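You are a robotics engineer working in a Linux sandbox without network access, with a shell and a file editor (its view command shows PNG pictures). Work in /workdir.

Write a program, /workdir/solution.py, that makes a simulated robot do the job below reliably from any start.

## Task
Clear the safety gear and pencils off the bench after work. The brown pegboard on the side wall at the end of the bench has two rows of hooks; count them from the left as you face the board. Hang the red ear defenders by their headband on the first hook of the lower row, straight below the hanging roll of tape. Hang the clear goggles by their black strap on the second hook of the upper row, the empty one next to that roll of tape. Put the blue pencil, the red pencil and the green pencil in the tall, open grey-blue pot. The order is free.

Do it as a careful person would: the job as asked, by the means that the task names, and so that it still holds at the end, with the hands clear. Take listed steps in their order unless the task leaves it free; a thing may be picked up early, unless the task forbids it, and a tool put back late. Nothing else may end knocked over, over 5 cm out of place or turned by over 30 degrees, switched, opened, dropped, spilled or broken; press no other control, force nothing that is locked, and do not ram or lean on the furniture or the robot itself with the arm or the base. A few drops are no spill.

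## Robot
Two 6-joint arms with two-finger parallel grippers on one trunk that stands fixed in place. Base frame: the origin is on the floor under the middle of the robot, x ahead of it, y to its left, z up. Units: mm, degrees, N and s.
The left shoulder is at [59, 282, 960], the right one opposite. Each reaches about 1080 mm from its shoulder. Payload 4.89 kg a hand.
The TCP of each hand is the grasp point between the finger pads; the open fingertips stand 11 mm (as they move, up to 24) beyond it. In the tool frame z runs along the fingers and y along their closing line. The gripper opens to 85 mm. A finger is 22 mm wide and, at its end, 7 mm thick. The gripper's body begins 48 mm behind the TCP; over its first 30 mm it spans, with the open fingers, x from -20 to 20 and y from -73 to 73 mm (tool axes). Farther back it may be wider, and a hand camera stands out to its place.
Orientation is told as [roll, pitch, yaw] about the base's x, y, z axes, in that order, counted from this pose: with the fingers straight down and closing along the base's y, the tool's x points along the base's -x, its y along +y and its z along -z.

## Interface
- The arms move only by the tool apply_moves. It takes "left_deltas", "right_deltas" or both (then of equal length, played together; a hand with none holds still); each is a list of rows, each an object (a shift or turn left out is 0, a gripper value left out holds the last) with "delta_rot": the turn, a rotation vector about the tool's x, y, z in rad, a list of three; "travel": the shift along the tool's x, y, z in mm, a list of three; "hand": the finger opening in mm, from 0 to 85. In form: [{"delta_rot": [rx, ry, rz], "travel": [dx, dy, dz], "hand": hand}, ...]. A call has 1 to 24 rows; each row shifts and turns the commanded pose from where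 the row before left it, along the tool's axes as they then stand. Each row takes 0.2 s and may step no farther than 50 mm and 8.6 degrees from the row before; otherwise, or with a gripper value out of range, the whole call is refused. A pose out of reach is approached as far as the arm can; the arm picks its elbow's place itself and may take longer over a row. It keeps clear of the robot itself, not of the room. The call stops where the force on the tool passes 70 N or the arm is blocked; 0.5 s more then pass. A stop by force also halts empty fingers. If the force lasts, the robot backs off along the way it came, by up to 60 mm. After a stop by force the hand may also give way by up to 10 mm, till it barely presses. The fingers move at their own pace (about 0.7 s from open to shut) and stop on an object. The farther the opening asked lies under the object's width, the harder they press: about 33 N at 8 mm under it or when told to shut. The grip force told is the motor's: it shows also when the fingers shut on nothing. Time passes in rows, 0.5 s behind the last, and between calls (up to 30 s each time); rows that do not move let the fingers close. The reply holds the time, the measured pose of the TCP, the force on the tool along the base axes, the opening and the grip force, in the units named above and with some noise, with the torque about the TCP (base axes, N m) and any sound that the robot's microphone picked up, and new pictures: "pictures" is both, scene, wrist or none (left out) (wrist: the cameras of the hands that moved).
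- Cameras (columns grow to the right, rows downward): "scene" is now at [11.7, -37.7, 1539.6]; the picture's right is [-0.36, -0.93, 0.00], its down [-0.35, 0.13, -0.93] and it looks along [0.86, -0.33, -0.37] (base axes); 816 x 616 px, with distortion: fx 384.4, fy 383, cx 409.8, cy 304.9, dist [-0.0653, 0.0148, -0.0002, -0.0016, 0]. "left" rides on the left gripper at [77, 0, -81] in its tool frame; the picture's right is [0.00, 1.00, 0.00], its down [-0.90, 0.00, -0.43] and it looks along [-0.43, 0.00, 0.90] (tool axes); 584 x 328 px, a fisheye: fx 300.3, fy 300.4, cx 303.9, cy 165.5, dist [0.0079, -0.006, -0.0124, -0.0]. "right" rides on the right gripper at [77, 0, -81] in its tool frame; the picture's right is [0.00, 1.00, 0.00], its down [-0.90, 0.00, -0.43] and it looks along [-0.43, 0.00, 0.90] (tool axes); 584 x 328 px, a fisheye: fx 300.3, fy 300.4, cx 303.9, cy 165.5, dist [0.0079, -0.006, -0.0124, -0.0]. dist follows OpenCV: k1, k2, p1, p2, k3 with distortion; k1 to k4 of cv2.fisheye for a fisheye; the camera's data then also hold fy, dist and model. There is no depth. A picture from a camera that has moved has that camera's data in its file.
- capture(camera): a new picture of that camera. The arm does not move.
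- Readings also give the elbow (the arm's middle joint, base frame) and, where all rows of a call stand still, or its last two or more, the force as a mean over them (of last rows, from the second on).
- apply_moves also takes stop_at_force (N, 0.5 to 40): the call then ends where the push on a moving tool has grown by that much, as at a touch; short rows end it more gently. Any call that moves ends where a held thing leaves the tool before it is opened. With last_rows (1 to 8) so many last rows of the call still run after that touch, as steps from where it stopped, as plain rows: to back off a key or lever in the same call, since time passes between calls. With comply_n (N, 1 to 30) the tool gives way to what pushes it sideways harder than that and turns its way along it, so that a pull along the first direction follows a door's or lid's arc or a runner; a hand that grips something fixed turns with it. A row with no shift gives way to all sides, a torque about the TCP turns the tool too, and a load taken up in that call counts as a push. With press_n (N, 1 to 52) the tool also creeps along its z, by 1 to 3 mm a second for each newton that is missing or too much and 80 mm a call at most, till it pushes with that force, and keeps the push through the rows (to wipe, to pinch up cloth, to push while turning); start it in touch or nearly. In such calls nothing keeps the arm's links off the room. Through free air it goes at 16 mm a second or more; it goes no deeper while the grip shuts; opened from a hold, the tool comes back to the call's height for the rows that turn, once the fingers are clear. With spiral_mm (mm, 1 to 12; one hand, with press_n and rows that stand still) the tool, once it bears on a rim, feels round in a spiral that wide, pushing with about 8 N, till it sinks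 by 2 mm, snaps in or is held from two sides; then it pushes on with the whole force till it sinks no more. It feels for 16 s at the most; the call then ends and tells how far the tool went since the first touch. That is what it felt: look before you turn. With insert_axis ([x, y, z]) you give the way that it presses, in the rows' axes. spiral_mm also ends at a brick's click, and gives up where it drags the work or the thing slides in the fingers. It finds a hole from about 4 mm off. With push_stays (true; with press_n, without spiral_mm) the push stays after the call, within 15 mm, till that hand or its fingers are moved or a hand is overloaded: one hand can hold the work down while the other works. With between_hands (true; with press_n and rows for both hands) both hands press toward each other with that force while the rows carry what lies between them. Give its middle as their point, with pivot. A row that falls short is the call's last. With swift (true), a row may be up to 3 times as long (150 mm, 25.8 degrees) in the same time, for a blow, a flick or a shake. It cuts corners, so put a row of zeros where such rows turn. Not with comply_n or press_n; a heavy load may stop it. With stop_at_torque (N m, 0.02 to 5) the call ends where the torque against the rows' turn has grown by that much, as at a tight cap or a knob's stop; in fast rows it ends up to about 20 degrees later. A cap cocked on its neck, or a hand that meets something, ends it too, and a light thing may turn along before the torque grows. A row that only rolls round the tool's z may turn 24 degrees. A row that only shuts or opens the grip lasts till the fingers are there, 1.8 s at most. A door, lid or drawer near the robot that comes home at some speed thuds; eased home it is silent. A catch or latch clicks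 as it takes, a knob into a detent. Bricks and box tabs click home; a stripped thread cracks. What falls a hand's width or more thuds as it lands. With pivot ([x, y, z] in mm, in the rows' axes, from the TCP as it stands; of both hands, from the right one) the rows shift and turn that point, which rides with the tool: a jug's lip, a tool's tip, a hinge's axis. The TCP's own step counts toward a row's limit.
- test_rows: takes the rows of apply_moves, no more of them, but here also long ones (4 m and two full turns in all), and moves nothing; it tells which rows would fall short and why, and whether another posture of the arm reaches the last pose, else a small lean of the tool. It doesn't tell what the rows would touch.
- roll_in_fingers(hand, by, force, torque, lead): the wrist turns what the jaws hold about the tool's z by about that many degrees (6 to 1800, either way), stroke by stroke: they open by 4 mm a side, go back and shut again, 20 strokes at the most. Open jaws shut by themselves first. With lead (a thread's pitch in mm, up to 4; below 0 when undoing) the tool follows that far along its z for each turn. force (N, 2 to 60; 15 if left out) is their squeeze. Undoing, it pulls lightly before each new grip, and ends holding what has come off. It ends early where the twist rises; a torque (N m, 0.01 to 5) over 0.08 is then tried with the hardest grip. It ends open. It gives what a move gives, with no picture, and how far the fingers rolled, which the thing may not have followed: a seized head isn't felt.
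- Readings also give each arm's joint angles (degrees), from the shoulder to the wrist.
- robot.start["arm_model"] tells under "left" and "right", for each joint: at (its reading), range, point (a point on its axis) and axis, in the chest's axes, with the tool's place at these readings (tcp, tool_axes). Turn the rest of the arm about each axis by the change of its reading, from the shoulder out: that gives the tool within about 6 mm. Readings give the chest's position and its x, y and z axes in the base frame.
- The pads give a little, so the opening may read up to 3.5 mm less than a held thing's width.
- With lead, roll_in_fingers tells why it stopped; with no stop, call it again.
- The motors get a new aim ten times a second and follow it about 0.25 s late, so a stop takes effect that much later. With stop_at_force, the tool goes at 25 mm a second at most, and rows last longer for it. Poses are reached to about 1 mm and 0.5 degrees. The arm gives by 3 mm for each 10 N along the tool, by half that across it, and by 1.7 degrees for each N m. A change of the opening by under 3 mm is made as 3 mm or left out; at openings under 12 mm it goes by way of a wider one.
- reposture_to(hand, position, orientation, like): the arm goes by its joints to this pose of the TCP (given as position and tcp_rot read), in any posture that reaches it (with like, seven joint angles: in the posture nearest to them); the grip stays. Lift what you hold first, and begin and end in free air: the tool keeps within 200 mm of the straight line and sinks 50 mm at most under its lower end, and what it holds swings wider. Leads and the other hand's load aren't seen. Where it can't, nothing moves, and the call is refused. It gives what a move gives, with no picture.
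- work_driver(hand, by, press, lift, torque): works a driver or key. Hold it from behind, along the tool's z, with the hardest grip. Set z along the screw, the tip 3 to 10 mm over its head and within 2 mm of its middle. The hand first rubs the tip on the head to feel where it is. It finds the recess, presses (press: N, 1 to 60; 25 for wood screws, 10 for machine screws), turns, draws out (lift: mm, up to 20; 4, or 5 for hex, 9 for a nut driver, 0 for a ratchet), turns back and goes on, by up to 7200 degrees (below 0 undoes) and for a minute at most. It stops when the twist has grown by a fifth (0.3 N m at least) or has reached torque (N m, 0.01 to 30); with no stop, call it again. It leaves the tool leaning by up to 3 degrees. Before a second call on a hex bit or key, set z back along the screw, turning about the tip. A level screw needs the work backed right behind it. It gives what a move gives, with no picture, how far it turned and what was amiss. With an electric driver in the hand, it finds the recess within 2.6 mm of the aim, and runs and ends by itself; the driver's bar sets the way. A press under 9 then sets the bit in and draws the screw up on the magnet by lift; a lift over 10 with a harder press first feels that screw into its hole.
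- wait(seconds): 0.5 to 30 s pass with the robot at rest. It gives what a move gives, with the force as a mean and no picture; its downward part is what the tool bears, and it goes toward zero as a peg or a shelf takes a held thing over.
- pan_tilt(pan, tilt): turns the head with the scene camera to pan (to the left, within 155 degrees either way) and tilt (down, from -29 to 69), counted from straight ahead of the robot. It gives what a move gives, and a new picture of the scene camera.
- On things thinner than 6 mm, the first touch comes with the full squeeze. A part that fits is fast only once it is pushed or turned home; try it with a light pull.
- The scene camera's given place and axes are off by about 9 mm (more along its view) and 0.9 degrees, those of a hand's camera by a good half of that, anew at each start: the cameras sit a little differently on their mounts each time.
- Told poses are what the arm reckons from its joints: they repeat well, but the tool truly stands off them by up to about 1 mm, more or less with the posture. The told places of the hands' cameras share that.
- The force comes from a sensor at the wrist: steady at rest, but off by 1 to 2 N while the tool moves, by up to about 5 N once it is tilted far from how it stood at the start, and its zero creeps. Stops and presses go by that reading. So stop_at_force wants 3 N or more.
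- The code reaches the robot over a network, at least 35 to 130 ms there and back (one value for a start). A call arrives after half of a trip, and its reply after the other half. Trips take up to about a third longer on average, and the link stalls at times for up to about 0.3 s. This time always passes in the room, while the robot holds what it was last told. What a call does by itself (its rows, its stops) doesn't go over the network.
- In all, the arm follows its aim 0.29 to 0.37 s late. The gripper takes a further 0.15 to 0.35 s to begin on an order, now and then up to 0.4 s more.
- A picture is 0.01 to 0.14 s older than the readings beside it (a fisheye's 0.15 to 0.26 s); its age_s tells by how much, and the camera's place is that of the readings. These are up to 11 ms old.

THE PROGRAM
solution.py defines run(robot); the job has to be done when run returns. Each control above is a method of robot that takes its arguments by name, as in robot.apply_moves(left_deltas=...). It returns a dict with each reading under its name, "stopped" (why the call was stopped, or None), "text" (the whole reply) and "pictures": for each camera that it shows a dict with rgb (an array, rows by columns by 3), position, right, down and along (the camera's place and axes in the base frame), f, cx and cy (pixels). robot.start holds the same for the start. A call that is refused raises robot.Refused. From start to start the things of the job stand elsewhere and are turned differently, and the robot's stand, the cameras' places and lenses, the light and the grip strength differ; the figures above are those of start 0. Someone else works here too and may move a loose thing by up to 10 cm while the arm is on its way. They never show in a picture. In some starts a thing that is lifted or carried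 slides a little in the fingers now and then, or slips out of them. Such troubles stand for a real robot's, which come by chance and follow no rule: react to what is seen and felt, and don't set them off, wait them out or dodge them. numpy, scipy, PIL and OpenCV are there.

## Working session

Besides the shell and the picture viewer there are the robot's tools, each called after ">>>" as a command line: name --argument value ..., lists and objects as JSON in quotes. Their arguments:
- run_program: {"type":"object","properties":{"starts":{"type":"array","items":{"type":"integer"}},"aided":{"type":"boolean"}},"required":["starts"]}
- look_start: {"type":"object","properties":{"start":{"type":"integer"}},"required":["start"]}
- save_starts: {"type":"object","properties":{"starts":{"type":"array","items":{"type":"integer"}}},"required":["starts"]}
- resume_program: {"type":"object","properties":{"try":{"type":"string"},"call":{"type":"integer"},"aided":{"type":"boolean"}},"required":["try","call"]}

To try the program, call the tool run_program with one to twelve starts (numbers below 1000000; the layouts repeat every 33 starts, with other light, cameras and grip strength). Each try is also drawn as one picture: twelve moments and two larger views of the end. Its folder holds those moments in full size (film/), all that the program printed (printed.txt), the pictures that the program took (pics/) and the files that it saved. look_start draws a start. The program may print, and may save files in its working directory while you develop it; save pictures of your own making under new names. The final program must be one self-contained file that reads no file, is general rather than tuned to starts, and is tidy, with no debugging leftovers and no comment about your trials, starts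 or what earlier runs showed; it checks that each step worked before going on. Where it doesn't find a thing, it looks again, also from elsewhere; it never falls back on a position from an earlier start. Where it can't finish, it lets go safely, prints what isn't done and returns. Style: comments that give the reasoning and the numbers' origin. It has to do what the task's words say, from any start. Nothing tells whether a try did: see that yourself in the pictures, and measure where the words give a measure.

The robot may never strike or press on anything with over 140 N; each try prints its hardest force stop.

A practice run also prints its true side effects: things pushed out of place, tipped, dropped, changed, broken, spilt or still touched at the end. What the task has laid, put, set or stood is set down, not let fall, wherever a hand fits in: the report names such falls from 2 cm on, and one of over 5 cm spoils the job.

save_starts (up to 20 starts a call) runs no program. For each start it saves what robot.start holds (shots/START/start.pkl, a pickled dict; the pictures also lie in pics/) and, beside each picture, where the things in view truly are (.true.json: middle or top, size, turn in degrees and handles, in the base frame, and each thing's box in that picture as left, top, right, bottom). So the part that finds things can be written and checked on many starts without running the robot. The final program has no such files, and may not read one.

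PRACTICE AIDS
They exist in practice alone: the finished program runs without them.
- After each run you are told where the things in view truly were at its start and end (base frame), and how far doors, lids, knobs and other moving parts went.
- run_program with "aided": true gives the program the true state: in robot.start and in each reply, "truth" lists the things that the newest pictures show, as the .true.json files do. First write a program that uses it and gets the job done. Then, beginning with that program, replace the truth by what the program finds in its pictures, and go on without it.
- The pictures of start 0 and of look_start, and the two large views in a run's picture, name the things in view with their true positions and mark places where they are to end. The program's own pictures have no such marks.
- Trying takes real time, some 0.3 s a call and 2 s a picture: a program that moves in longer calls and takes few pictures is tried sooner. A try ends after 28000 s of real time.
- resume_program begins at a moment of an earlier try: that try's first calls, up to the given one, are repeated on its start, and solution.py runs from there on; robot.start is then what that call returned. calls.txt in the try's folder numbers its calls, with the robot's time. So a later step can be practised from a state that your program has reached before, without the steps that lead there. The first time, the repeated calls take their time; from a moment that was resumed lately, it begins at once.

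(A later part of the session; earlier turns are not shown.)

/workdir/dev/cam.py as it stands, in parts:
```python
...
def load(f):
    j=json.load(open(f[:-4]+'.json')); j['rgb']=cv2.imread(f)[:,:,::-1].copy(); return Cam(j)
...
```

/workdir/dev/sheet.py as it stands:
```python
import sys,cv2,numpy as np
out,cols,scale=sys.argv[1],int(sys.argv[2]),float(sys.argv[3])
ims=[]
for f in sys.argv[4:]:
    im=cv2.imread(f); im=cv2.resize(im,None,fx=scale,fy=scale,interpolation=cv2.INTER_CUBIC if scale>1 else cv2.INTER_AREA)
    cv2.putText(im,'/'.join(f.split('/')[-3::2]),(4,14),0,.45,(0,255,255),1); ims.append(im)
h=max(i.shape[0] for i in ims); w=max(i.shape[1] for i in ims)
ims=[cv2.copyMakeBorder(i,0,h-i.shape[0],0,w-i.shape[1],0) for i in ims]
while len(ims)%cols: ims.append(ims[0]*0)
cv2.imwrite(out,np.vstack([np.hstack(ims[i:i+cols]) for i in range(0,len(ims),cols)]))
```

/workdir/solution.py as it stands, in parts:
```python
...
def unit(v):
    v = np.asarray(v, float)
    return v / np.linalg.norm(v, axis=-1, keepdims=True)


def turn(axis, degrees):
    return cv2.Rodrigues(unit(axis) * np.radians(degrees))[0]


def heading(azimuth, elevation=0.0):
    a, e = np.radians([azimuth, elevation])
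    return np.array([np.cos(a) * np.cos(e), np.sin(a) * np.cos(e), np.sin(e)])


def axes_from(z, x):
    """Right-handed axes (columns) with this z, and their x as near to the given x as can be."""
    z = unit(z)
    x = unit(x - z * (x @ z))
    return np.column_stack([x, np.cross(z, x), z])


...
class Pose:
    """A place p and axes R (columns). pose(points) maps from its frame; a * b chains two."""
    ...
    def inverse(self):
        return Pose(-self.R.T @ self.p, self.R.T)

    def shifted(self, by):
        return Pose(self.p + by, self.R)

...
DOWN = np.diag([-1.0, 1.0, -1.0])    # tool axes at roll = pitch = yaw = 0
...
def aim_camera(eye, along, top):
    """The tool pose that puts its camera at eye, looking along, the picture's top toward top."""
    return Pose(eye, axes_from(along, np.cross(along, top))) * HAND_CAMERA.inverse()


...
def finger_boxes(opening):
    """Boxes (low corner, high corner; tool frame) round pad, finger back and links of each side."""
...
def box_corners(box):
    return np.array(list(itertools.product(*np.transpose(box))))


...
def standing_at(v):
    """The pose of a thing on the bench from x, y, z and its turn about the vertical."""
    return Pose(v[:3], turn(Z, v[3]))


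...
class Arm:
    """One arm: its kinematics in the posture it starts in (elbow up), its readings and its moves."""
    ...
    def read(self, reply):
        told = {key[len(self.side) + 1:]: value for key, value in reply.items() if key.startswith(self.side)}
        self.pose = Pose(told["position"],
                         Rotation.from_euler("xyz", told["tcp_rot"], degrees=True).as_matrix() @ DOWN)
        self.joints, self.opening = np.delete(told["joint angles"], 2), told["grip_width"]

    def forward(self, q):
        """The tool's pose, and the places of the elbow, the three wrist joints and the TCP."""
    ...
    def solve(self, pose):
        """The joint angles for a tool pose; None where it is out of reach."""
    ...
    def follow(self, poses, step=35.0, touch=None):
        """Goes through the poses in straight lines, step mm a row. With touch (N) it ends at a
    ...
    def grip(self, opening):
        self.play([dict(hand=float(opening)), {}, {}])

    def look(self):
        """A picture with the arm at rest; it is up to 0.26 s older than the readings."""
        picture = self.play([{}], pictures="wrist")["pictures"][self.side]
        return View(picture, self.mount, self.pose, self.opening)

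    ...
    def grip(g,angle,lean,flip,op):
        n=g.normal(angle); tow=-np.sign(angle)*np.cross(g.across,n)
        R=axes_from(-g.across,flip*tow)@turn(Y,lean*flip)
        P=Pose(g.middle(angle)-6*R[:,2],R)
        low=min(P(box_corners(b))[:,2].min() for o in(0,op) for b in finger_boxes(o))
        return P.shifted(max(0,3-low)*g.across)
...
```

```bash
cd /workdir; cat runs/009_start0/printed.txt | cut -c1-250; cat runs/009_start0/calls.txt | sed -n 20,45p | cut -c1-200; python dev/sheet.py pics/s.png 4 0.8 $(ls runs/009_start0/pics/*_right.png | tail -n +2)
```

```text
pre 11.7 [678.2, -318.6, 939.2] w 30.4 0.0 F [-0.94, 0.83, 0.48] [-1.0, 0.8, 0.5] [-0.12, -0.13, 0.02]
at 17.3 [682.5, -325.4, 878.6] w 30.4 0.1 F [-1.2, -0.44, 0.39] [-1.1, -0.5, 0.5] [0.07, -0.16, 0.03]
shut 20.4 [682.5, -325.4, 878.4] w 10.4 32.8 F [-0.81, 0.02, 0.8] [-0.9, 0.0, 0.5] [0.1, -0.01, 0.01]
lift 24.4 [683.6, -325.0, 909.6] w 10.4 33.4 F [-0.89, 0.05, -2.77] [-0.9, 0.1, -2.7] [0.08, 0.1, -0.01]
high 29.4 [622.9, -324.2, 1108.3] w 10.4 33.0 F [-1.05, 0.86, -2.7] [-1.0, 0.6, -2.6] [0.01, 0.06, -0.02]
[{'name': 'ear defenders', 'centre': [687.0, -369.0, 1122.0], 'size': [126.0, 191.0, 82.0], 'yaw': 88.0, 'tilt': 1, 'foot_top_z': [1079.0, 1165.0], 'handles': [[598.0, -366.0, 1097.0]]}]
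prehang 41.1 [655.8, -640.4, 1464.7] w 10.4 33.0 F [-3.57, -0.3, -3.13] [-3.7, -0.2, -3.2] [-0.09, 0.17, 0.43]
[{'name': 'ear defenders', 'centre': [695.0, -617.0, 1399.0], 'size': [126.0, 191.0, 82.0], 'yaw': -151.0, 'tilt': 100, 'foot_top_z': [1296.0, 1501.0], 'handles': [[697.0, -626.0, 1491.0]]}]
over 50.5 [684.3, -779.2, 1464.7] w 10.4 32.9 F [-3.39, 0.78, -3.94] [-3.3, 0.8, -4.0] [-0.18, 0.18, 0.39]
[{'name': 'ear defenders', 'centre': [729.0, -767.0, 1400.0], 'size': [126.0, 191.0, 82.0], 'yaw': -166.0, 'tilt': 100, 'foot_top_z': [1297.0, 1502.0], 'handles': [[728.0, -776.0, 1492.0]]}]
near 55.0 [683.7, -779.3, 1438.5] w 10.4 32.7 F [-3.77, -0.01, -3.52] [-3.5, 0.0, -3.6] [-0.12, 0.17, 0.46]
expected [ 683.49508543 -779.08660944 1430.63637567]
   stopped: stopped in row 6 (right hand): the force on the tool changed by as much as was asked; the commanded pose now lies on the row's line, as far along as the tool got
True
touch 58.0 [683.2, -779.3, 1433.9] w 10.4 32.9 F [-3.55, 0.55, -1.17] [-3.8, 0.7, -1.3] [-0.09, 0.1, 0.39]
[{'name': 'ear defenders', 'centre': [728.0, -767.0, 1369.0], 'size': [126.0, 191.0, 82.0], 'yaw': -166.0, 'tilt': 100, 'foot_top_z': [1266.0, 1472.0], 'handles': [[727.0, -776.0, 1461.0]]}]
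open 61.9 [683.2, -779.3, 1433.9] w 28.3 0.1 F [-3.23, 0.54, -1.09] [-3.2, 0.4, -1.1] [-0.07, 0.09, 0.4]
[{'name': 'ear defenders', 'centre': [727.0, -766.0, 1369.0], 'size': [126.0, 191.0, 82.0], 'yaw': -166.0, 'tilt': 99, 'foot_top_z': [1266.0, 1472.0], 'handles': [[727.0, -776.0, 1461.0]]}]
pre 93.3 [767.5, -76.6, 937.2] w 28.3 0.1 F [-0.17, -0.01, 0.13] [-0.1, 0.0, 0.1] [-0.01, -0.01, 0.02]
at 99.0 [758.2, -85.1, 878.8] w 28.3 0.1 F [-0.75, 0.54, 0.04] [-0.7, 0.7, -0.2] [-0.1, -0.08, 0.03]
shut 101.8 [758.1, -85.2, 878.7] w 5.6 31.2 F [-0.9, 0.77, 0.25] [-1.0, 0.9, 0.1] [-0.09, -0.1, 0.03]
lift 105.9 [758.7, -84.4, 908.7] w 5.6 31.4 F [-0.12, 0.27, -0.83] [-0.3, 0.2, -0.8] [0.02, 0.03, 0.0]
high 110.9 [697.7, -85.1, 1108.7] w 5.6 31.0 F [-0.1, 0.26, -1.58] [0.1, 0.3, -1.5] [0.0, 0.1, -0.01]
[{'name': 'safety goggles', 'centre': [749.0, -151.0, 1118.0], 'size': [164.0, 159.0, 76.0], 'yaw': 89.0, 'tilt': 1, 'foot_top_z': [1078.0, 1157.0]}]
prehang 126.1 [453.6, -637.6, 1660.3] w 5.6 31.2 F [-2.4, -1.01, -2.5] [-2.4, -1.0, -2.3] [-0.17, 0.2, 0.31]
[{'name': 'safety goggles', 'centre': [514.0, -615.0, 1607.0], 'size': [164.0, 159.0, 76.0], 'yaw': -159.0, 'tilt': 100, 'foot_top_z': [1522.0, 1692.0]}]
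over 135.4 [483.4, -770.3, 1661.0] w 5.6 31.8 F [-3.42, 0.0, -2.65] [-3.6, -0.3, -2.5] [-0.17, 0.28, 0.46]
[{'name': 'safety goggles', 'centre': [548.0, -764.0, 1607.0], 'size': [164.0, 159.0, 76.0], 'yaw': -174.0, 'tilt': 100, 'foot_top_z': [1521.0, 1693.0]}]
near 139.9 [483.4, -770.2, 1634.3] w 5.6 31.3 F [-2.9, -0.26, -2.19] [-3.1, -0.3, -2.3] [-0.15, 0.27, 0.4]
expected [ 483.60960481 -769.70049067 1626.1504516 ]
   stopped: stopped in row 5 (right hand): the force on the tool changed by as much as was asked; the commanded pose now lies on the row's line, as far along as the tool got
True
touch 142.7 [483.1, -769.8, 1631.7] w 5.6 31.5 F [-3.32, -0.56, -2.21] [-3.4, -0.5, -2.3] [-0.2, 0.23, 0.41]
[{'name': 'safety goggles', 'centre': [548.0, -764.0, 1579.0], 'size': [164.0, 159.0, 76.0], 'yaw': -174.0, 'tilt': 100, 'foot_top_z': [1494.0, 1664.0]}]
open 146.8 [483.1, -769.9, 1631.0] w 27.9 0.1 F [-3.27, -0.51, -2.09] [-3.3, -0.5, -2.0] [-0.19, 0.19, 0.4]
[{'name': 'safety goggles', 'centre': [550.0, -762.0, 1579.0], 'size': [164.0, 159.0, 76.0], 'yaw': -174.0, 'tilt': 100, 'foot_top_z': [1493.0, 1665.0]}]
20 30.4 s capture
21 36.1 s apply_moves
22 40.0 s apply_moves
23 41.1 s wait
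24 42.1 s apply_moves
25 42.1 s capture
26 44.1 s apply_moves
27 45.0 s apply_moves
28 49.4 s apply_moves
29 50.5 s wait
30 51.5 s apply_moves
31 51.5 s capture
32 53.9 s apply_moves
33 55.0 s wait
34 56.9 s apply_moves
35 58.0 s wait
36 58.9 s apply_moves
37 59.0 s capture
38 60.8 s apply_moves
39 61.9 s wait
40 62.8 s apply_moves
41 66.4 s apply_moves
42 67.3 s apply_moves
43 69.7 s apply_moves
44 70.6 s apply_moves
45 76.2 s apply_moves
```

View /workdir/pics/s.png

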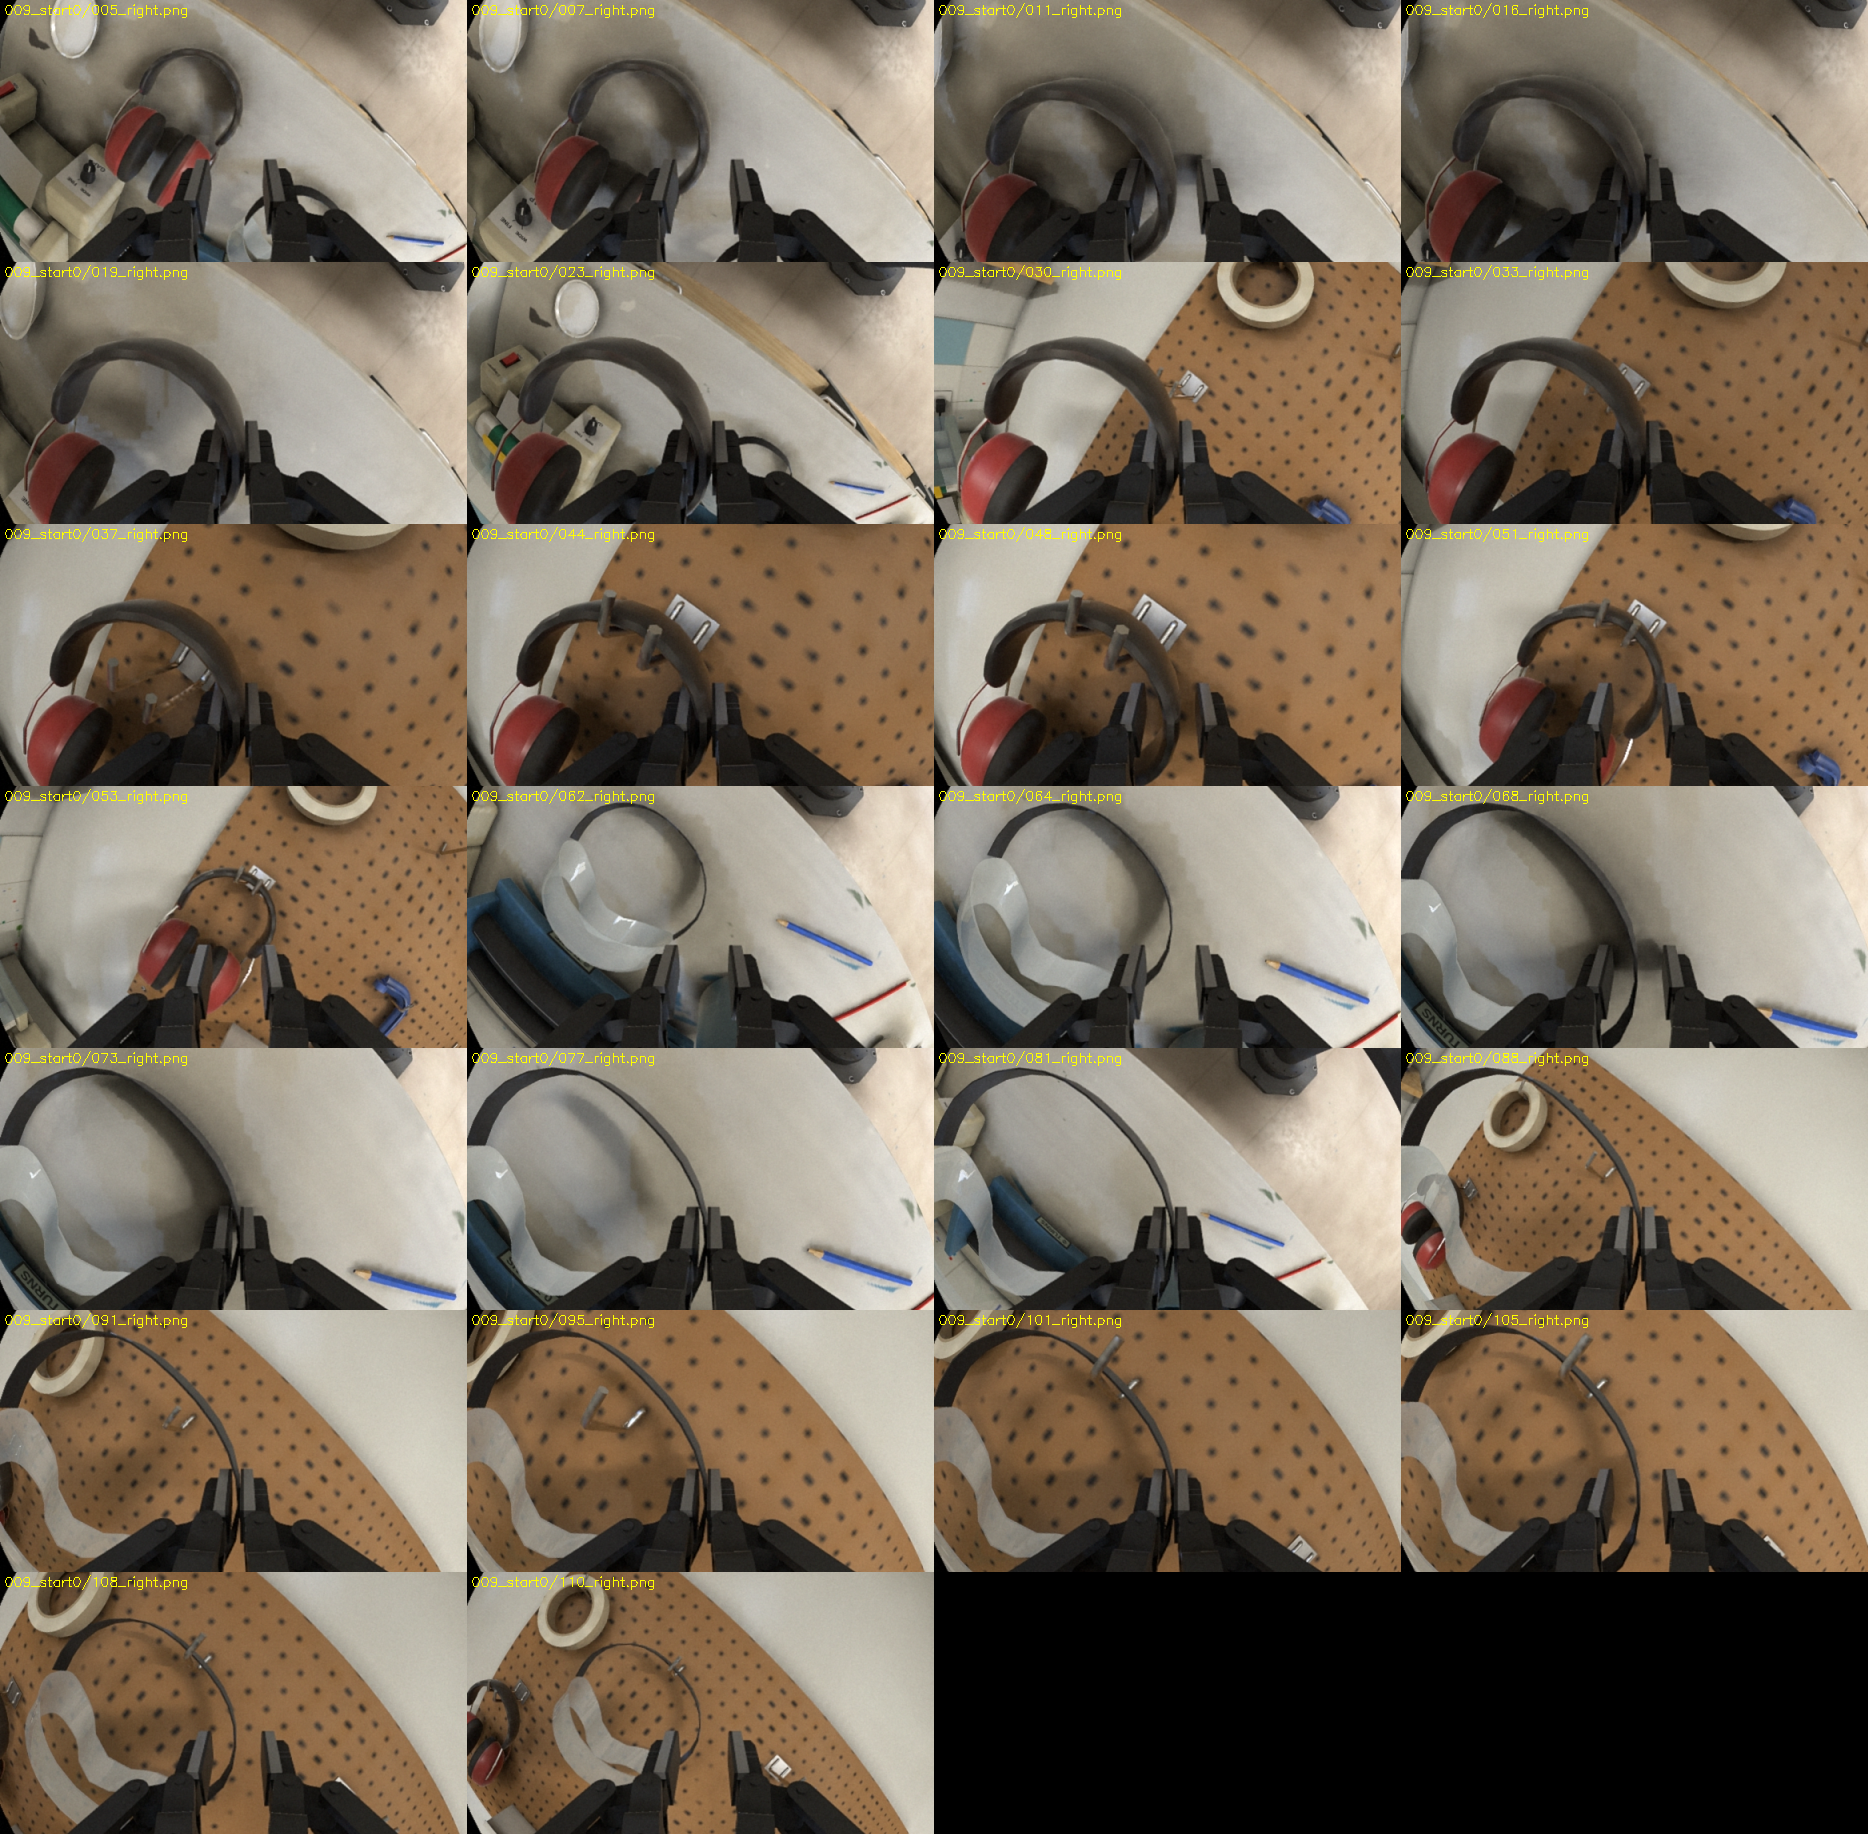

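View /workdir/runs/009_start0/film.png

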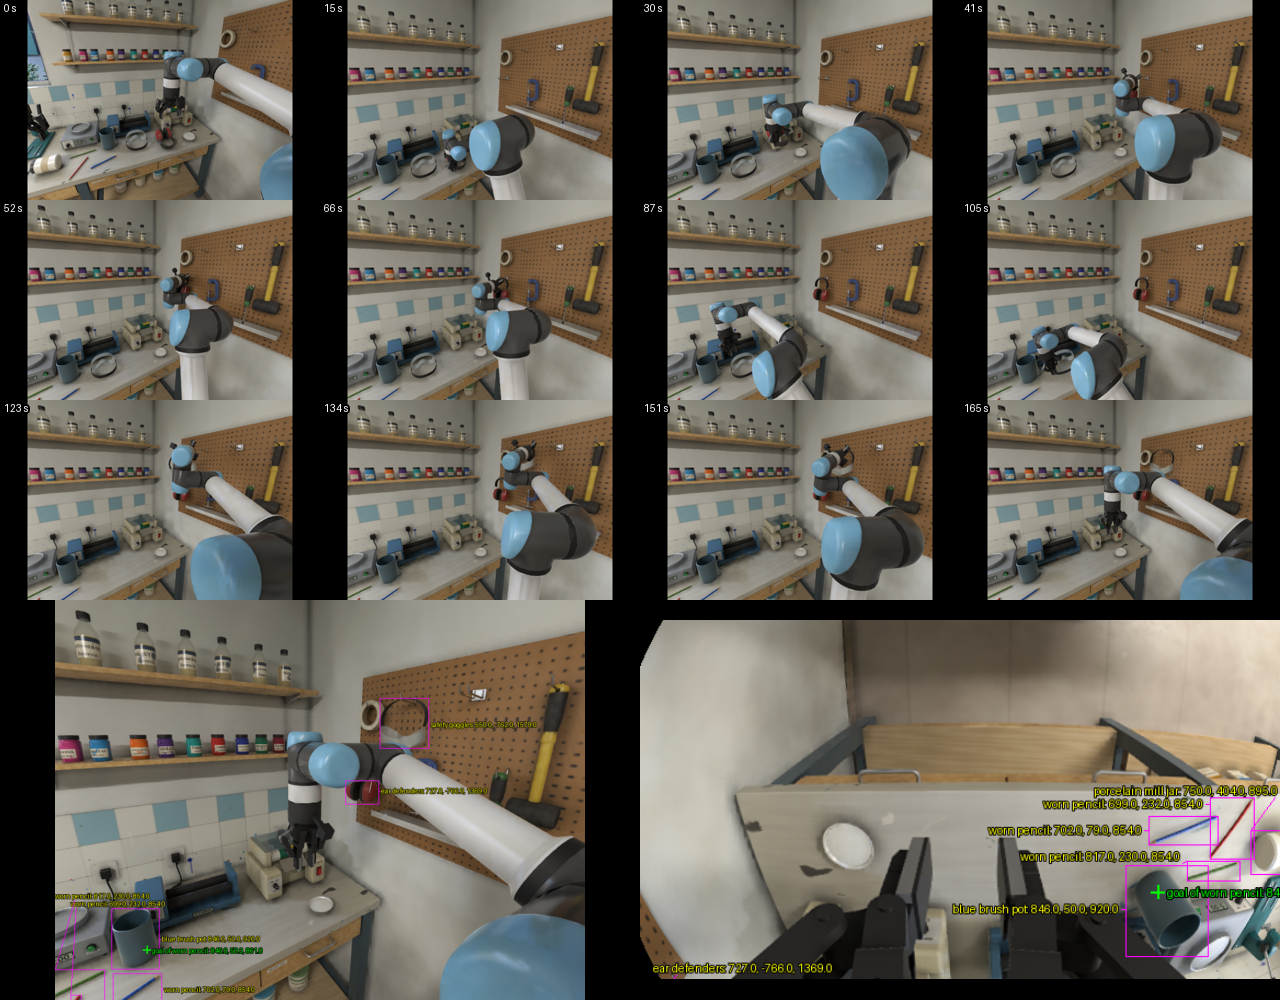

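```bash
cd /workdir; cat > dev/x2.py <<'E'

def run(robot):
    A=Arm(robot,'left'); T=robot.start['truth']; get=lambda n:[t for t in T if n in t['name']]
    Rr=Arm(robot,'right'); Rr.follow([Pose([400,-450,1100],DOWN)])
    def joint(goal,step=35):
        q=A.solve(goal); print('q',q.round()); A.follow([A.forward(A.joints+s*(q-A.joints))[0] for s in np.linspace(0,1,13)[1:]],step)
    def st(tag):
        r=robot.wait(seconds=0.6); print(tag,r['clock'],r['left_position'],'w',r['left_grip_width'],r['left_finger_force'],'F',r.get('left_mean force'))
    def show(n):
        r=robot.capture(camera='scene'); print([(t['centre'],t['tilt'],t['foot_top_z']) for t in r['truth'] if n in t['name']])
    robot.pan_tilt(pan=3,tilt=35)
    pot=np.array(get('pot')[0]['centre'])*[1,1,0]+850*Z
    for t,lean,az,off,end in zip(get('pencil'),(0,15,30),(-50,-50,-50),(-14,14,0),(0,0,180)):
        pen=standing_at([*t['centre'][:2],853.6,t['yaw']+end])*Pose([-87.5,0,0],np.eye(3))
        R=axes_from(-Z,X)@turn(Y,lean)
        G=Pose([14,0,0],R); low=G(box_corners(finger_boxes(7)[0])); low=low[low[:,2].argmin()]
        G=G.shifted(np.array([(14-low[0])*min(1,lean/15),0,-3.6+1-low[2]])); P=pen*G
        A.grip(24); joint(P.shifted(170*Z)); A.look()
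        A.follow([P.shifted(50*Z)]); A.look(); A.follow([P.shifted(8*Z)],10,touch=5); st('pre'); print('want',P.p)
        A.follow([P.shifted(-5*Z)],1.2,touch=4); st('at'); A.look()
        A.follow([A.pose.shifted(1.3*Z)]); st('up')
        A.grip(0); st('shut'); A.look()
        A.follow([P.shifted(30*Z)],8); A.follow([P.shifted([-30,0,220])],25); A.look(); show('pencil')
        f=heading(az); side=np.cross(Z,f); tilt=18
        d=-Z*np.cos(np.radians(tilt))-f*np.sin(np.radians(tilt))
        Rp=np.column_stack([d,np.cross(-f,d)*0+unit(np.cross(-f,d)),np.cross(d,unit(np.cross(-f,d)))])
        def at(tip): return Pose(tip-175*d,Rp)*G
        joint(at(pot+180*Z+off*side),30); A.look(); show('pencil')
        A.follow([at(pot+30*Z-20*f+off*side)],8,touch=4); st('in'); show('pencil')
        A.follow([at(pot-2*Z-22*f+off*side)],2,touch=3); st('floor'); print('tip',(A.pose*G.inverse())([175,0,0])); show('pencil')
        A.grip(26); show('pencil')
        A.follow([A.pose.shifted(50*Z-50*f)],12,touch=6)
        joint(aim_camera(pot+[-130,0,400],heading(0,-65),-X)); A.look(); show('pencil')
E
cat src/*.py dev/x2.py > solution.py
```

```text
(no output)
```

>>> run_program --starts '[0]' --aided true

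```text
start 0: the program crashed; ended at 67 s after 35 calls; force stops 0; side effects: none; picture: runs/010_start0/film.png
truly, at the start (base frame, mm): ear defenders middle [750.0, -370.0, 891.0], turned 90.0 degrees; safety goggles middle [809.0, -153.0, 887.0], turned 88.0 degrees; top second tool board hook top [551.0, -778.0, 1656.0], turned -180.0 degrees; worn pencil middle [702.0, 79.0, 854.0], turned -70.0 degrees; blue brush pot middle [846.0, 50.0, 920.0], turned 164.0 degrees; worn pencil middle [699.0, 232.0, 854.0], turned 151.0 degrees; worn pencil middle [817.0, 230.0, 854.0], turned 100.0 degrees; porcelain mill jar middle [750.0, 404.0, 895.0], turned 90.0 degrees
truly, at the end (base frame, mm): ear defenders middle [750.0, -370.0, 891.0], turned 90.0 degrees; bottom left tool board hook top [728.0, -778.0, 1453.0], turned -180.0 degrees; safety goggles middle [809.0, -153.0, 887.0], turned 88.0 degrees; top second tool board hook top [551.0, -778.0, 1656.0], turned -180.0 degrees; worn pencil middle [846.0, 45.0, 932.0], turned 149.0 degrees; blue brush pot middle [846.0, 50.0, 920.0], turned 164.0 degrees; worn pencil middle [699.0, 232.0, 854.0], turned 151.0 degrees; worn pencil middle [817.0, 230.0, 854.0], turned 100.0 degrees; jar mill speed dial middle [916.0, 2.0, 935.0], turned to 0.0 degrees (shut 0.0, open 120.0); sieve shaker start button middle [890.0, 170.0, 905.0], slid to -0.0 (shut 0.0, open 4.0); shaker deck middle [1008.0, 250.0, 949.0], slid to 0.0 (shut -4.0, open 4.0); jar mill middle [1018.0, -130.0, 915.0], turned -90.0 degrees; sieve shaker timer dial middle [886.0, 325.0, 898.0], turned to 0.0 degrees (shut 0.0, open 60.0); sieve shaker middle [1008.0, 250.0, 895.0], turned -90.0 degrees; front jar roller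 middle [982.0, -167.0, 915.0], turned to 0.0 degrees (shut 0.0, open 360.0); pigment sample drawer middle [827.0, -39.0, 730.0], slid to 0.0 (shut 0.0, open 335.0)
truly, parts that move: sieve shaker start button slides from 0 (shut) to 4 (open) mm: -0 at the start, -0 to -0 on the way, -0 at the end; sieve shaker timer dial turns from 0 (shut) to 60 (open) degrees: 0 at the start, 0 to 0 on the way, 0 at the end; jar mill speed dial turns from 0 (shut) to 120 (open) degrees: 0 at the start, 0 to 0 on the way, 0 at the end; shaker deck slides from -4 (shut) to 4 (open) mm: 0 at the start, 0 to 0 on the way, 0 at the end; pigment sample drawer slides from 0 (shut) to 335 (open) mm: 0 at the start, 0 to 0 on the way, 0 at the end; glove drawer slides from 0 (shut) to 335 (open) mm: 0 at the start, 0 to 0 on the way, 0 at the end; front jar roller turns from 0 (shut) to 360 (open) degrees: 0 at the start, 0 to 0 on the way, 0 at the end; back jar roller turns from 0 (shut) to 360 (open) degrees: 0 at the start, 0 to 0 on the way, 0 at the end
q [ 12.  24.  75.  99.  90. 122.]
pre 20.9 [676.7, 148.2, 883.4] w 24.1 0.0 F [-0.08, 0.05, 0.25]
want [676.86151947 148.06740763 875.        ]
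   stopped: stopped in row 12 (left hand): the force on the tool changed by as much as was asked; the commanded pose now lies on the row's line, as far along as the tool got
at 25.0 [677.0, 148.0, 873.8] w 24.1 0.1 F [-0.19, 0.18, 0.65]
up 28.4 [677.3, 148.2, 874.8] w 24.1 0.1 F [-0.19, -0.07, 0.32]
shut 31.5 [677.3, 148.2, 874.8] w 8.5 32.8 F [-0.21, -0.06, 0.3]
[([671.0, 78.0, 1075.0], 1, [1070.0, 1079.0]), ([699.0, 232.0, 854.0], 0, [850.0, 857.0]), ([817.0, 230.0, 854.0], 0, [850.0, 857.0])]
q [  8.  38.  71. 175.  50. -16.]
[([852.0, 21.0, 1113.0], 72, [1029.0, 1197.0]), ([699.0, 232.0, 854.0], 0, [850.0, 857.0]), ([817.0, 230.0, 854.0], 0, [850.0, 857.0])]
in 56.1 [840.9, 34.4, 1040.7] w 8.5 32.7 F [-0.39, 1.67, -0.54]
[([839.0, 37.0, 964.0], 71, [880.0, 1049.0]), ([699.0, 232.0, 854.0], 0, [850.0, 857.0]), ([817.0, 230.0, 854.0], 0, [850.0, 857.0])]
   stopped: stopped in row 14 (left hand): the force on the tool changed by as much as was asked; the commanded pose now lies on the row's line, as far along as the tool got
floor 60.8 [839.9, 35.1, 1017.3] w 8.5 32.3 F [-0.32, 1.79, -0.43]
tip [821.26005601  56.92414383 857.26537792]
[([838.0, 37.0, 941.0], 72, [857.0, 1025.0]), ([699.0, 232.0, 854.0], 0, [850.0, 857.0]), ([817.0, 230.0, 854.0], 0, [850.0, 857.0])]
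[([846.0, 45.0, 932.0], 64, [855.0, 1008.0]), ([699.0, 232.0, 854.0], 0, [850.0, 857.0]), ([817.0, 230.0, 854.0], 0, [850.0, 857.0])]
Traceback (most recent call last):
  File "solution.py", line 836, in run
    joint(aim_camera(pot+[-130,0,400],heading(0,-65),-X)); A.look(); show('pencil')
    ~~~~~^^^^^^^^^^^^^^^^^^^^^^^^^^^^^^^^^^^^^^^^^^^^^^^^
  File "solution.py", line 809, in joint
    q=A.solve(goal); print('q',q.round()); A.follow([A.forward(A.joints+s*(q-A.joints))[0] for s in np.linspace(0,1,13)[1:]],step)
                               ^^^^^^^
AttributeError: 'NoneType' object has no attribute 'round'
```

```bash
cd /workdir; sed -i 's/aim_camera(pot+\[-130,0,400\],heading(0,-65),-X)/aim_camera(pot+[-150,0,330],heading(0,-65),-X)/' dev/x2.py; cat src/*.py dev/x2.py > solution.py; python - <<'E'
exec(open('/workdir/dev/env.py').read())
class R: start=pickle.load(open('/workdir/shots/0/start.pkl','rb'))
A=Arm(R,'left'); pot=np.array([846,50,850.])
print(A.solve(aim_camera(pot+[-150,0,330],heading(0,-65),-X)))
E
```

```text
[17.81959181 47.32367695 28.93316806 75.74519273 89.83553605 17.81885747]
```

>>> run_program --starts '[0]' --aided true

```text
start 0: the program ran to its end; ended at 194 s after 108 calls; force stops 0; side effects: none; picture: runs/011_start0/film.png
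truly, at the start (base frame, mm): ear defenders middle [750.0, -370.0, 891.0], turned 90.0 degrees; safety goggles middle [809.0, -153.0, 887.0], turned 88.0 degrees; top second tool board hook top [551.0, -778.0, 1656.0], turned -180.0 degrees; worn pencil middle [702.0, 79.0, 854.0], turned -70.0 degrees; blue brush pot middle [846.0, 50.0, 920.0], turned 164.0 degrees; worn pencil middle [699.0, 232.0, 854.0], turned 151.0 degrees; worn pencil middle [817.0, 230.0, 854.0], turned 100.0 degrees; porcelain mill jar middle [750.0, 404.0, 895.0], turned 90.0 degrees
truly, at the end (base frame, mm): ear defenders middle [750.0, -370.0, 891.0], turned 90.0 degrees; safety goggles middle [809.0, -153.0, 887.0], turned 88.0 degrees; worn pencil middle [845.0, 43.0, 932.0], turned 146.0 degrees; blue brush pot middle [846.0, 50.0, 920.0], turned 164.0 degrees; worn pencil middle [866.0, 48.0, 938.0], turned 131.0 degrees; worn pencil middle [817.0, 230.0, 854.0], turned 100.0 degrees; jar mill speed dial middle [916.0, 2.0, 935.0], turned to 0.0 degrees (shut 0.0, open 120.0); sieve shaker start button middle [890.0, 170.0, 905.0], slid to -0.0 (shut 0.0, open 4.0); jar mill middle [1018.0, -130.0, 915.0], turned -90.0 degrees; shaker deck middle [1008.0, 250.0, 949.0], slid to 0.0 (shut -4.0, open 4.0); front jar roller middle [982.0, -167.0, 915.0], turned to 0.0 degrees (shut 0.0, open 360.0); sieve shaker timer dial middle [886.0, 325.0, 898.0], turned to 0.0 degrees (shut 0.0, open 60.0); sieve shaker middle [1008.0, 250.0, 895.0], turned -90.0 degrees; pigment sample drawer middle [827.0, -39.0, 730.0], slid to 0.0 (shut 0.0, open 335.0); back jar roller middle [1054.0, -167.0, 915.0], turned to 0.0 degrees (shut 0.0, open 360.0); porcelain mill jar middle [749.0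, 404.0, 895.0], turned 90.0 degrees
truly, parts that move: sieve shaker start button slides from 0 (shut) to 4 (open) mm: -0 at the start, -0 to -0 on the way, -0 at the end; sieve shaker timer dial turns from 0 (shut) to 60 (open) degrees: 0 at the start, 0 to 0 on the way, 0 at the end; jar mill speed dial turns from 0 (shut) to 120 (open) degrees: 0 at the start, 0 to 0 on the way, 0 at the end; shaker deck slides from -4 (shut) to 4 (open) mm: 0 at the start, 0 to 0 on the way, 0 at the end; pigment sample drawer slides from 0 (shut) to 335 (open) mm: 0 at the start, 0 to 0 on the way, 0 at the end; glove drawer slides from 0 (shut) to 335 (open) mm: 0 at the start, 0 to 0 on the way, 0 at the end; front jar roller turns from 0 (shut) to 360 (open) degrees: 0 at the start, 0 to 0 on the way, 0 at the end; back jar roller turns from 0 (shut) to 360 (open) degrees: 0 at the start, 0 to 0 on the way, 0 at the end
]), ([817.0, 230.0, 854.0], 0, [850.0, 857.0])]
   stopped: stopped in row 15 (left hand): the force on the tool changed by as much as was asked; the commanded pose now lies on the row's line, as far along as the tool got
floor 120.0 [860.1, 54.2, 1013.8] w 8.5 32.5 F [-0.4, 1.33, 0.22]
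tip [843.94750588  74.63906397 857.63869426]
[([846.0, 45.0, 932.0], 64, [855.0, 1008.0]), ([861.0, 54.0, 941.0], 72, [857.0, 1025.0]), ([817.0, 230.0, 854.0], 0, [850.0, 857.0])]
[([845.0, 43.0, 932.0], 63, [855.0, 1008.0]), ([866.0, 48.0, 938.0], 66, [857.0, 1019.0]), ([817.0, 230.0, 854.0], 0, [850.0, 857.0])]
q [18. 47. 29. 76. 90. 18.]
[([845.0, 43.0, 932.0], 63, [855.0, 1008.0]), ([866.0, 48.0, 938.0], 66, [857.0, 1019.0]), ([817.0, 230.0, 854.0], 0, [850.0, 857.0])]
q [-11.  32.  68.  99.  60.  89.]
   stopped: stopped in row 5 (left hand): the force on the tool changed by as much as was asked; the commanded pose now lies on the row's line, as far along as the tool got
pre 146.4 [803.7, 304.4, 896.7] w 22.8 0.1 F [0.26, -1.35, 0.38]
want [803.80730187 304.81950903 877.28460969]
   stopped: stopped in row 4 (left hand): the force on the tool changed by as much as was asked; the commanded pose now lies on the row's line, as far along as the tool got
at 149.0 [803.8, 304.0, 895.9] w 22.8 0.1 F [0.11, -1.79, 0.28]
up 152.4 [804.0, 305.1, 896.9] w 22.8 0.1 F [0.05, -0.55, -0.13]
shut 155.5 [804.1, 305.1, 896.9] w 0.0 26.3 F [-0.11, 0.62, -0.44]
[([845.0, 43.0, 932.0], 63, [855.0, 1008.0]), ([866.0, 48.0, 938.0], 66, [857.0, 1019.0]), ([817.0, 230.0, 854.0], 0, [850.0, 857.0])]
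q [ 11.  38.  48. 122.  65. -31.]
[([845.0, 43.0, 932.0], 63, [855.0, 1008.0]), ([866.0, 48.0, 938.0], 66, [857.0, 1019.0]), ([817.0, 230.0, 854.0], 0, [850.0, 857.0])]
in 178.2 [851.5, 43.0, 1043.0] w 0.0 26.7 F [-0.3, 0.66, 0.28]
[([845.0, 43.0, 932.0], 63, [855.0, 1008.0]), ([866.0, 48.0, 938.0], 66, [857.0, 1019.0]), ([817.0, 230.0, 854.0], 0, [850.0, 857.0])]
floor 183.9 [849.4, 45.7, 1010.2] w 0.0 27.0 F [-0.21, 0.68, 0.15]
tip [832.36431738  67.56418622 847.2615496 ]
[([845.0, 43.0, 932.0], 63, [855.0, 1008.0]), ([866.0, 48.0, 938.0], 66, [857.0, 1019.0]), ([817.0, 230.0, 854.0], 0, [850.0, 857.0])]
[([845.0, 43.0, 932.0], 63, [855.0, 1008.0]), ([866.0, 48.0, 938.0], 66, [857.0, 1019.0]), ([817.0, 230.0, 854.0], 0, [850.0, 857.0])]
q [18. 47. 29. 76. 90. 18.]
[([845.0, 43.0, 932.0], 63, [855.0, 1008.0]), ([866.0, 48.0, 938.0], 66, [857.0, 1019.0]), ([817.0, 230.0, 854.0], 0, [850.0, 857.0])]
```

```bash
cd /workdir; sed -n 12,26p runs/011_start0/printed.txt | cut -c1-200; python dev/sheet.py pics/s.png 4 0.8 $(ls runs/011_start0/pics/*_left.png | tail -n +2 | head -16); ls runs/011_start0/pics/*scene.png | tr '\n' ' '
```

```text
[([840.0, 37.0, 963.0], 72, [878.0, 1047.0]), ([699.0, 232.0, 854.0], 0, [850.0, 857.0]), ([817.0, 230.0, 854.0], 0, [850.0, 857.0])]
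   stopped: stopped in row 14 (left hand): the force on the tool changed by as much as was asked; the commanded pose now lies on the row's line, as far along as the tool got
floor 60.3 [839.9, 35.9, 1017.1] w 8.5 32.7 F [-0.25, 1.8, -0.34]
tip [820.01135419  57.83822395 857.21994973]
[([837.0, 38.0, 941.0], 72, [857.0, 1025.0]), ([699.0, 232.0, 854.0], 0, [850.0, 857.0]), ([817.0, 230.0, 854.0], 0, [850.0, 857.0])]
[([846.0, 45.0, 932.0], 64, [855.0, 1008.0]), ([699.0, 232.0, 854.0], 0, [850.0, 857.0]), ([817.0, 230.0, 854.0], 0, [850.0, 857.0])]
q [18. 47. 29. 76. 90. 18.]
[([846.0, 45.0, 932.0], 64, [855.0, 1008.0]), ([699.0, 232.0, 854.0], 0, [850.0, 857.0]), ([817.0, 230.0, 854.0], 0, [850.0, 857.0])]
q [  9.  44.  40.  70.  95. -20.]
pre 85.4 [759.8, 197.8, 885.1] w 22.8 0.1 F [0.24, -0.13, 0.14]
want [759.42439078 198.50621326 877.02922933]
   stopped: stopped in row 11 (left hand): the force on the tool changed by as much as was asked; the commanded pose now lies on the row's line, as far along as the tool got
at 89.3 [758.9, 198.0, 875.7] w 22.8 0.0 F [0.23, -0.46, 0.5]
up 92.7 [759.1, 197.8, 876.8] w 22.8 0.0 F [0.18, -0.35, -0.17]
shut 95.8 [759.1, 197.8, 876.8] w 8.5 32.8 F [0.22, -0.36, -0.14]
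runs/011_start0/pics/000_scene.png runs/011_start0/pics/002_scene.png runs/011_start0/pics/027_scene.png runs/011_start0/pics/032_scene.png runs/011_start0/pics/036_scene.png runs/011_start0/pics/039_scene.png runs/011_start0/pics/041_scene.png runs/011_start0/pics/046_scene.png runs/011_start0/pics/070_scene.png runs/011_start0/pics/073_scene.png runs/011_start0/pics/077_scene.png runs/011_start0/pics/080_scene.png runs/011_start0/pics/082_scene.png runs/011_start0/pics/087_scene.png runs/011_start0/pics/110_scene.png runs/011_start0/pics/114_scene.png runs/011_start0/pics/117_scene.png runs/011_start0/pics/120_scene.png runs/011_start0/pics/122_scene.png runs/011_start0/pics/126_scene.png 
```

View /workdir/pics/s.png

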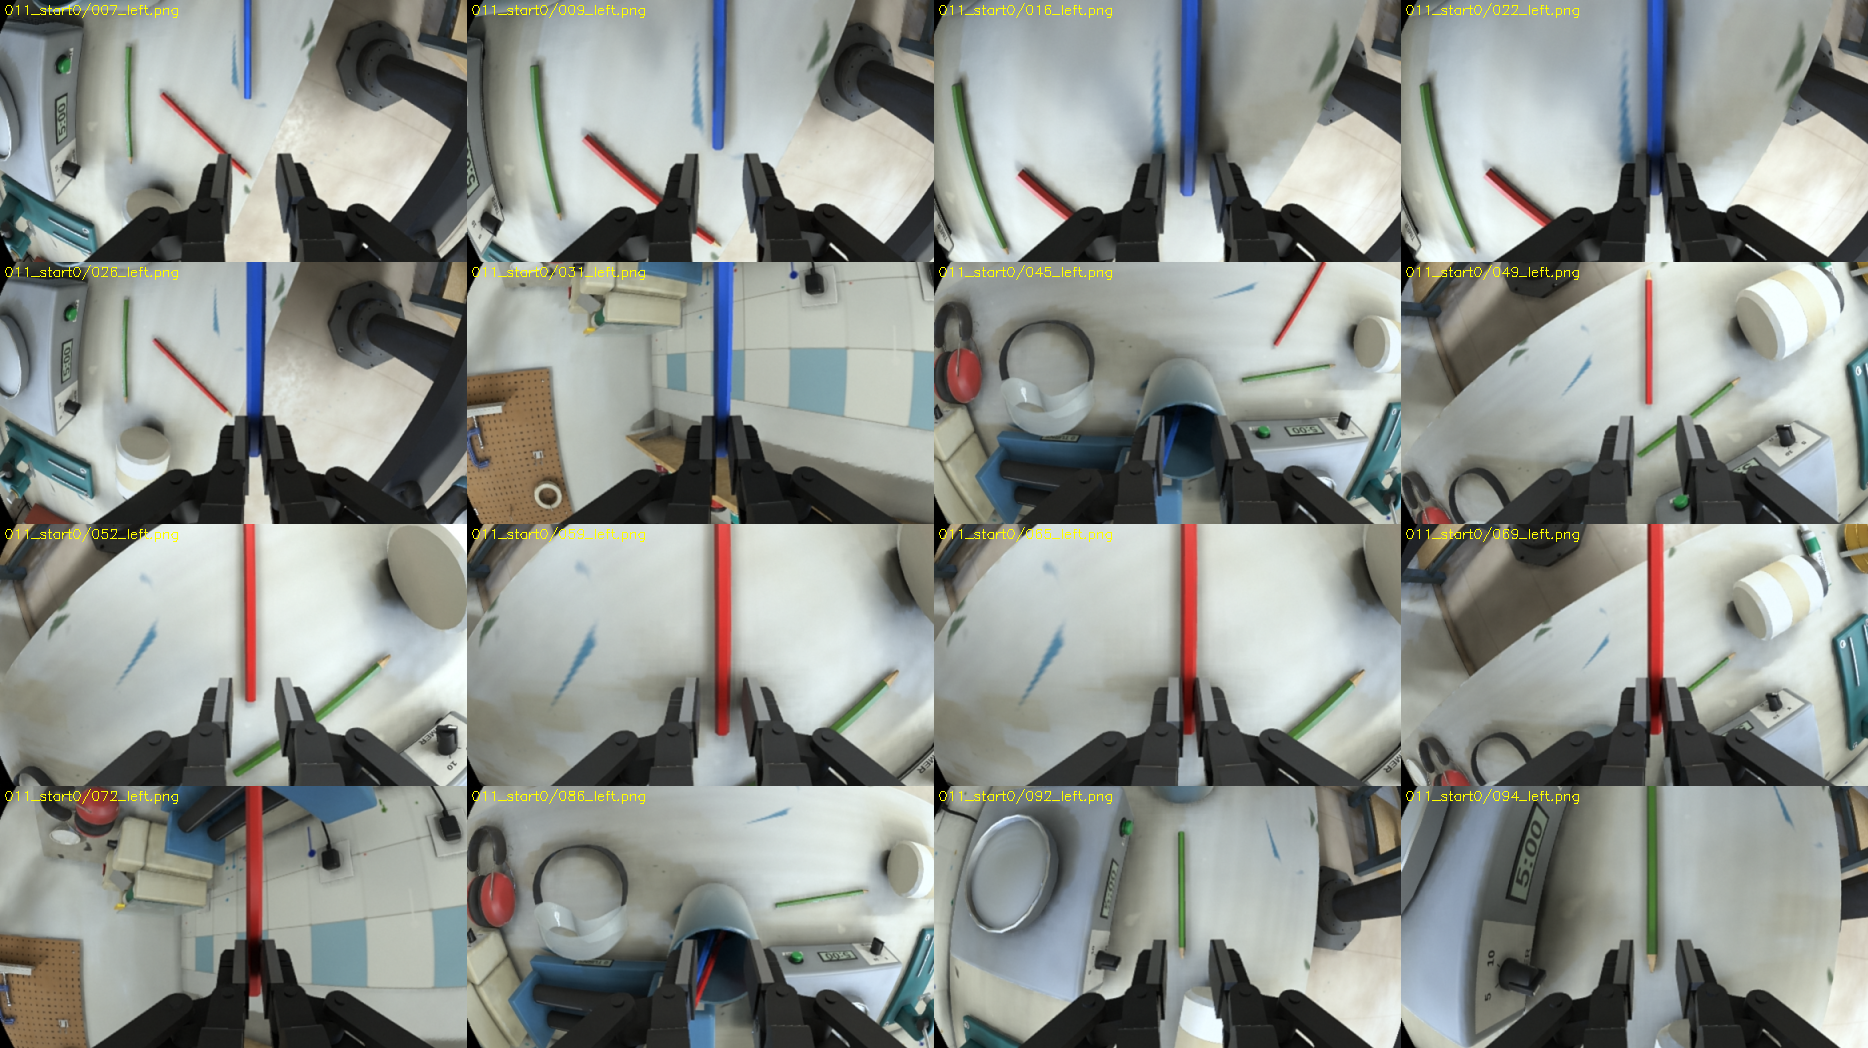

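```bash
cd /workdir; python - <<'E'
import cv2,numpy as np
ims=[cv2.resize(cv2.imread(f'runs/011_start0/pics/{n}_scene.png')[60:400,200:540],None,fx=1.6,fy=1.6,interpolation=cv2.INTER_CUBIC) for n in('032','039','046','073','080','126')]
cv2.imwrite('pics/s.png',np.vstack([np.hstack(ims[:3]),np.hstack(ims[3:])]))
E
```

```text
(no output)
```

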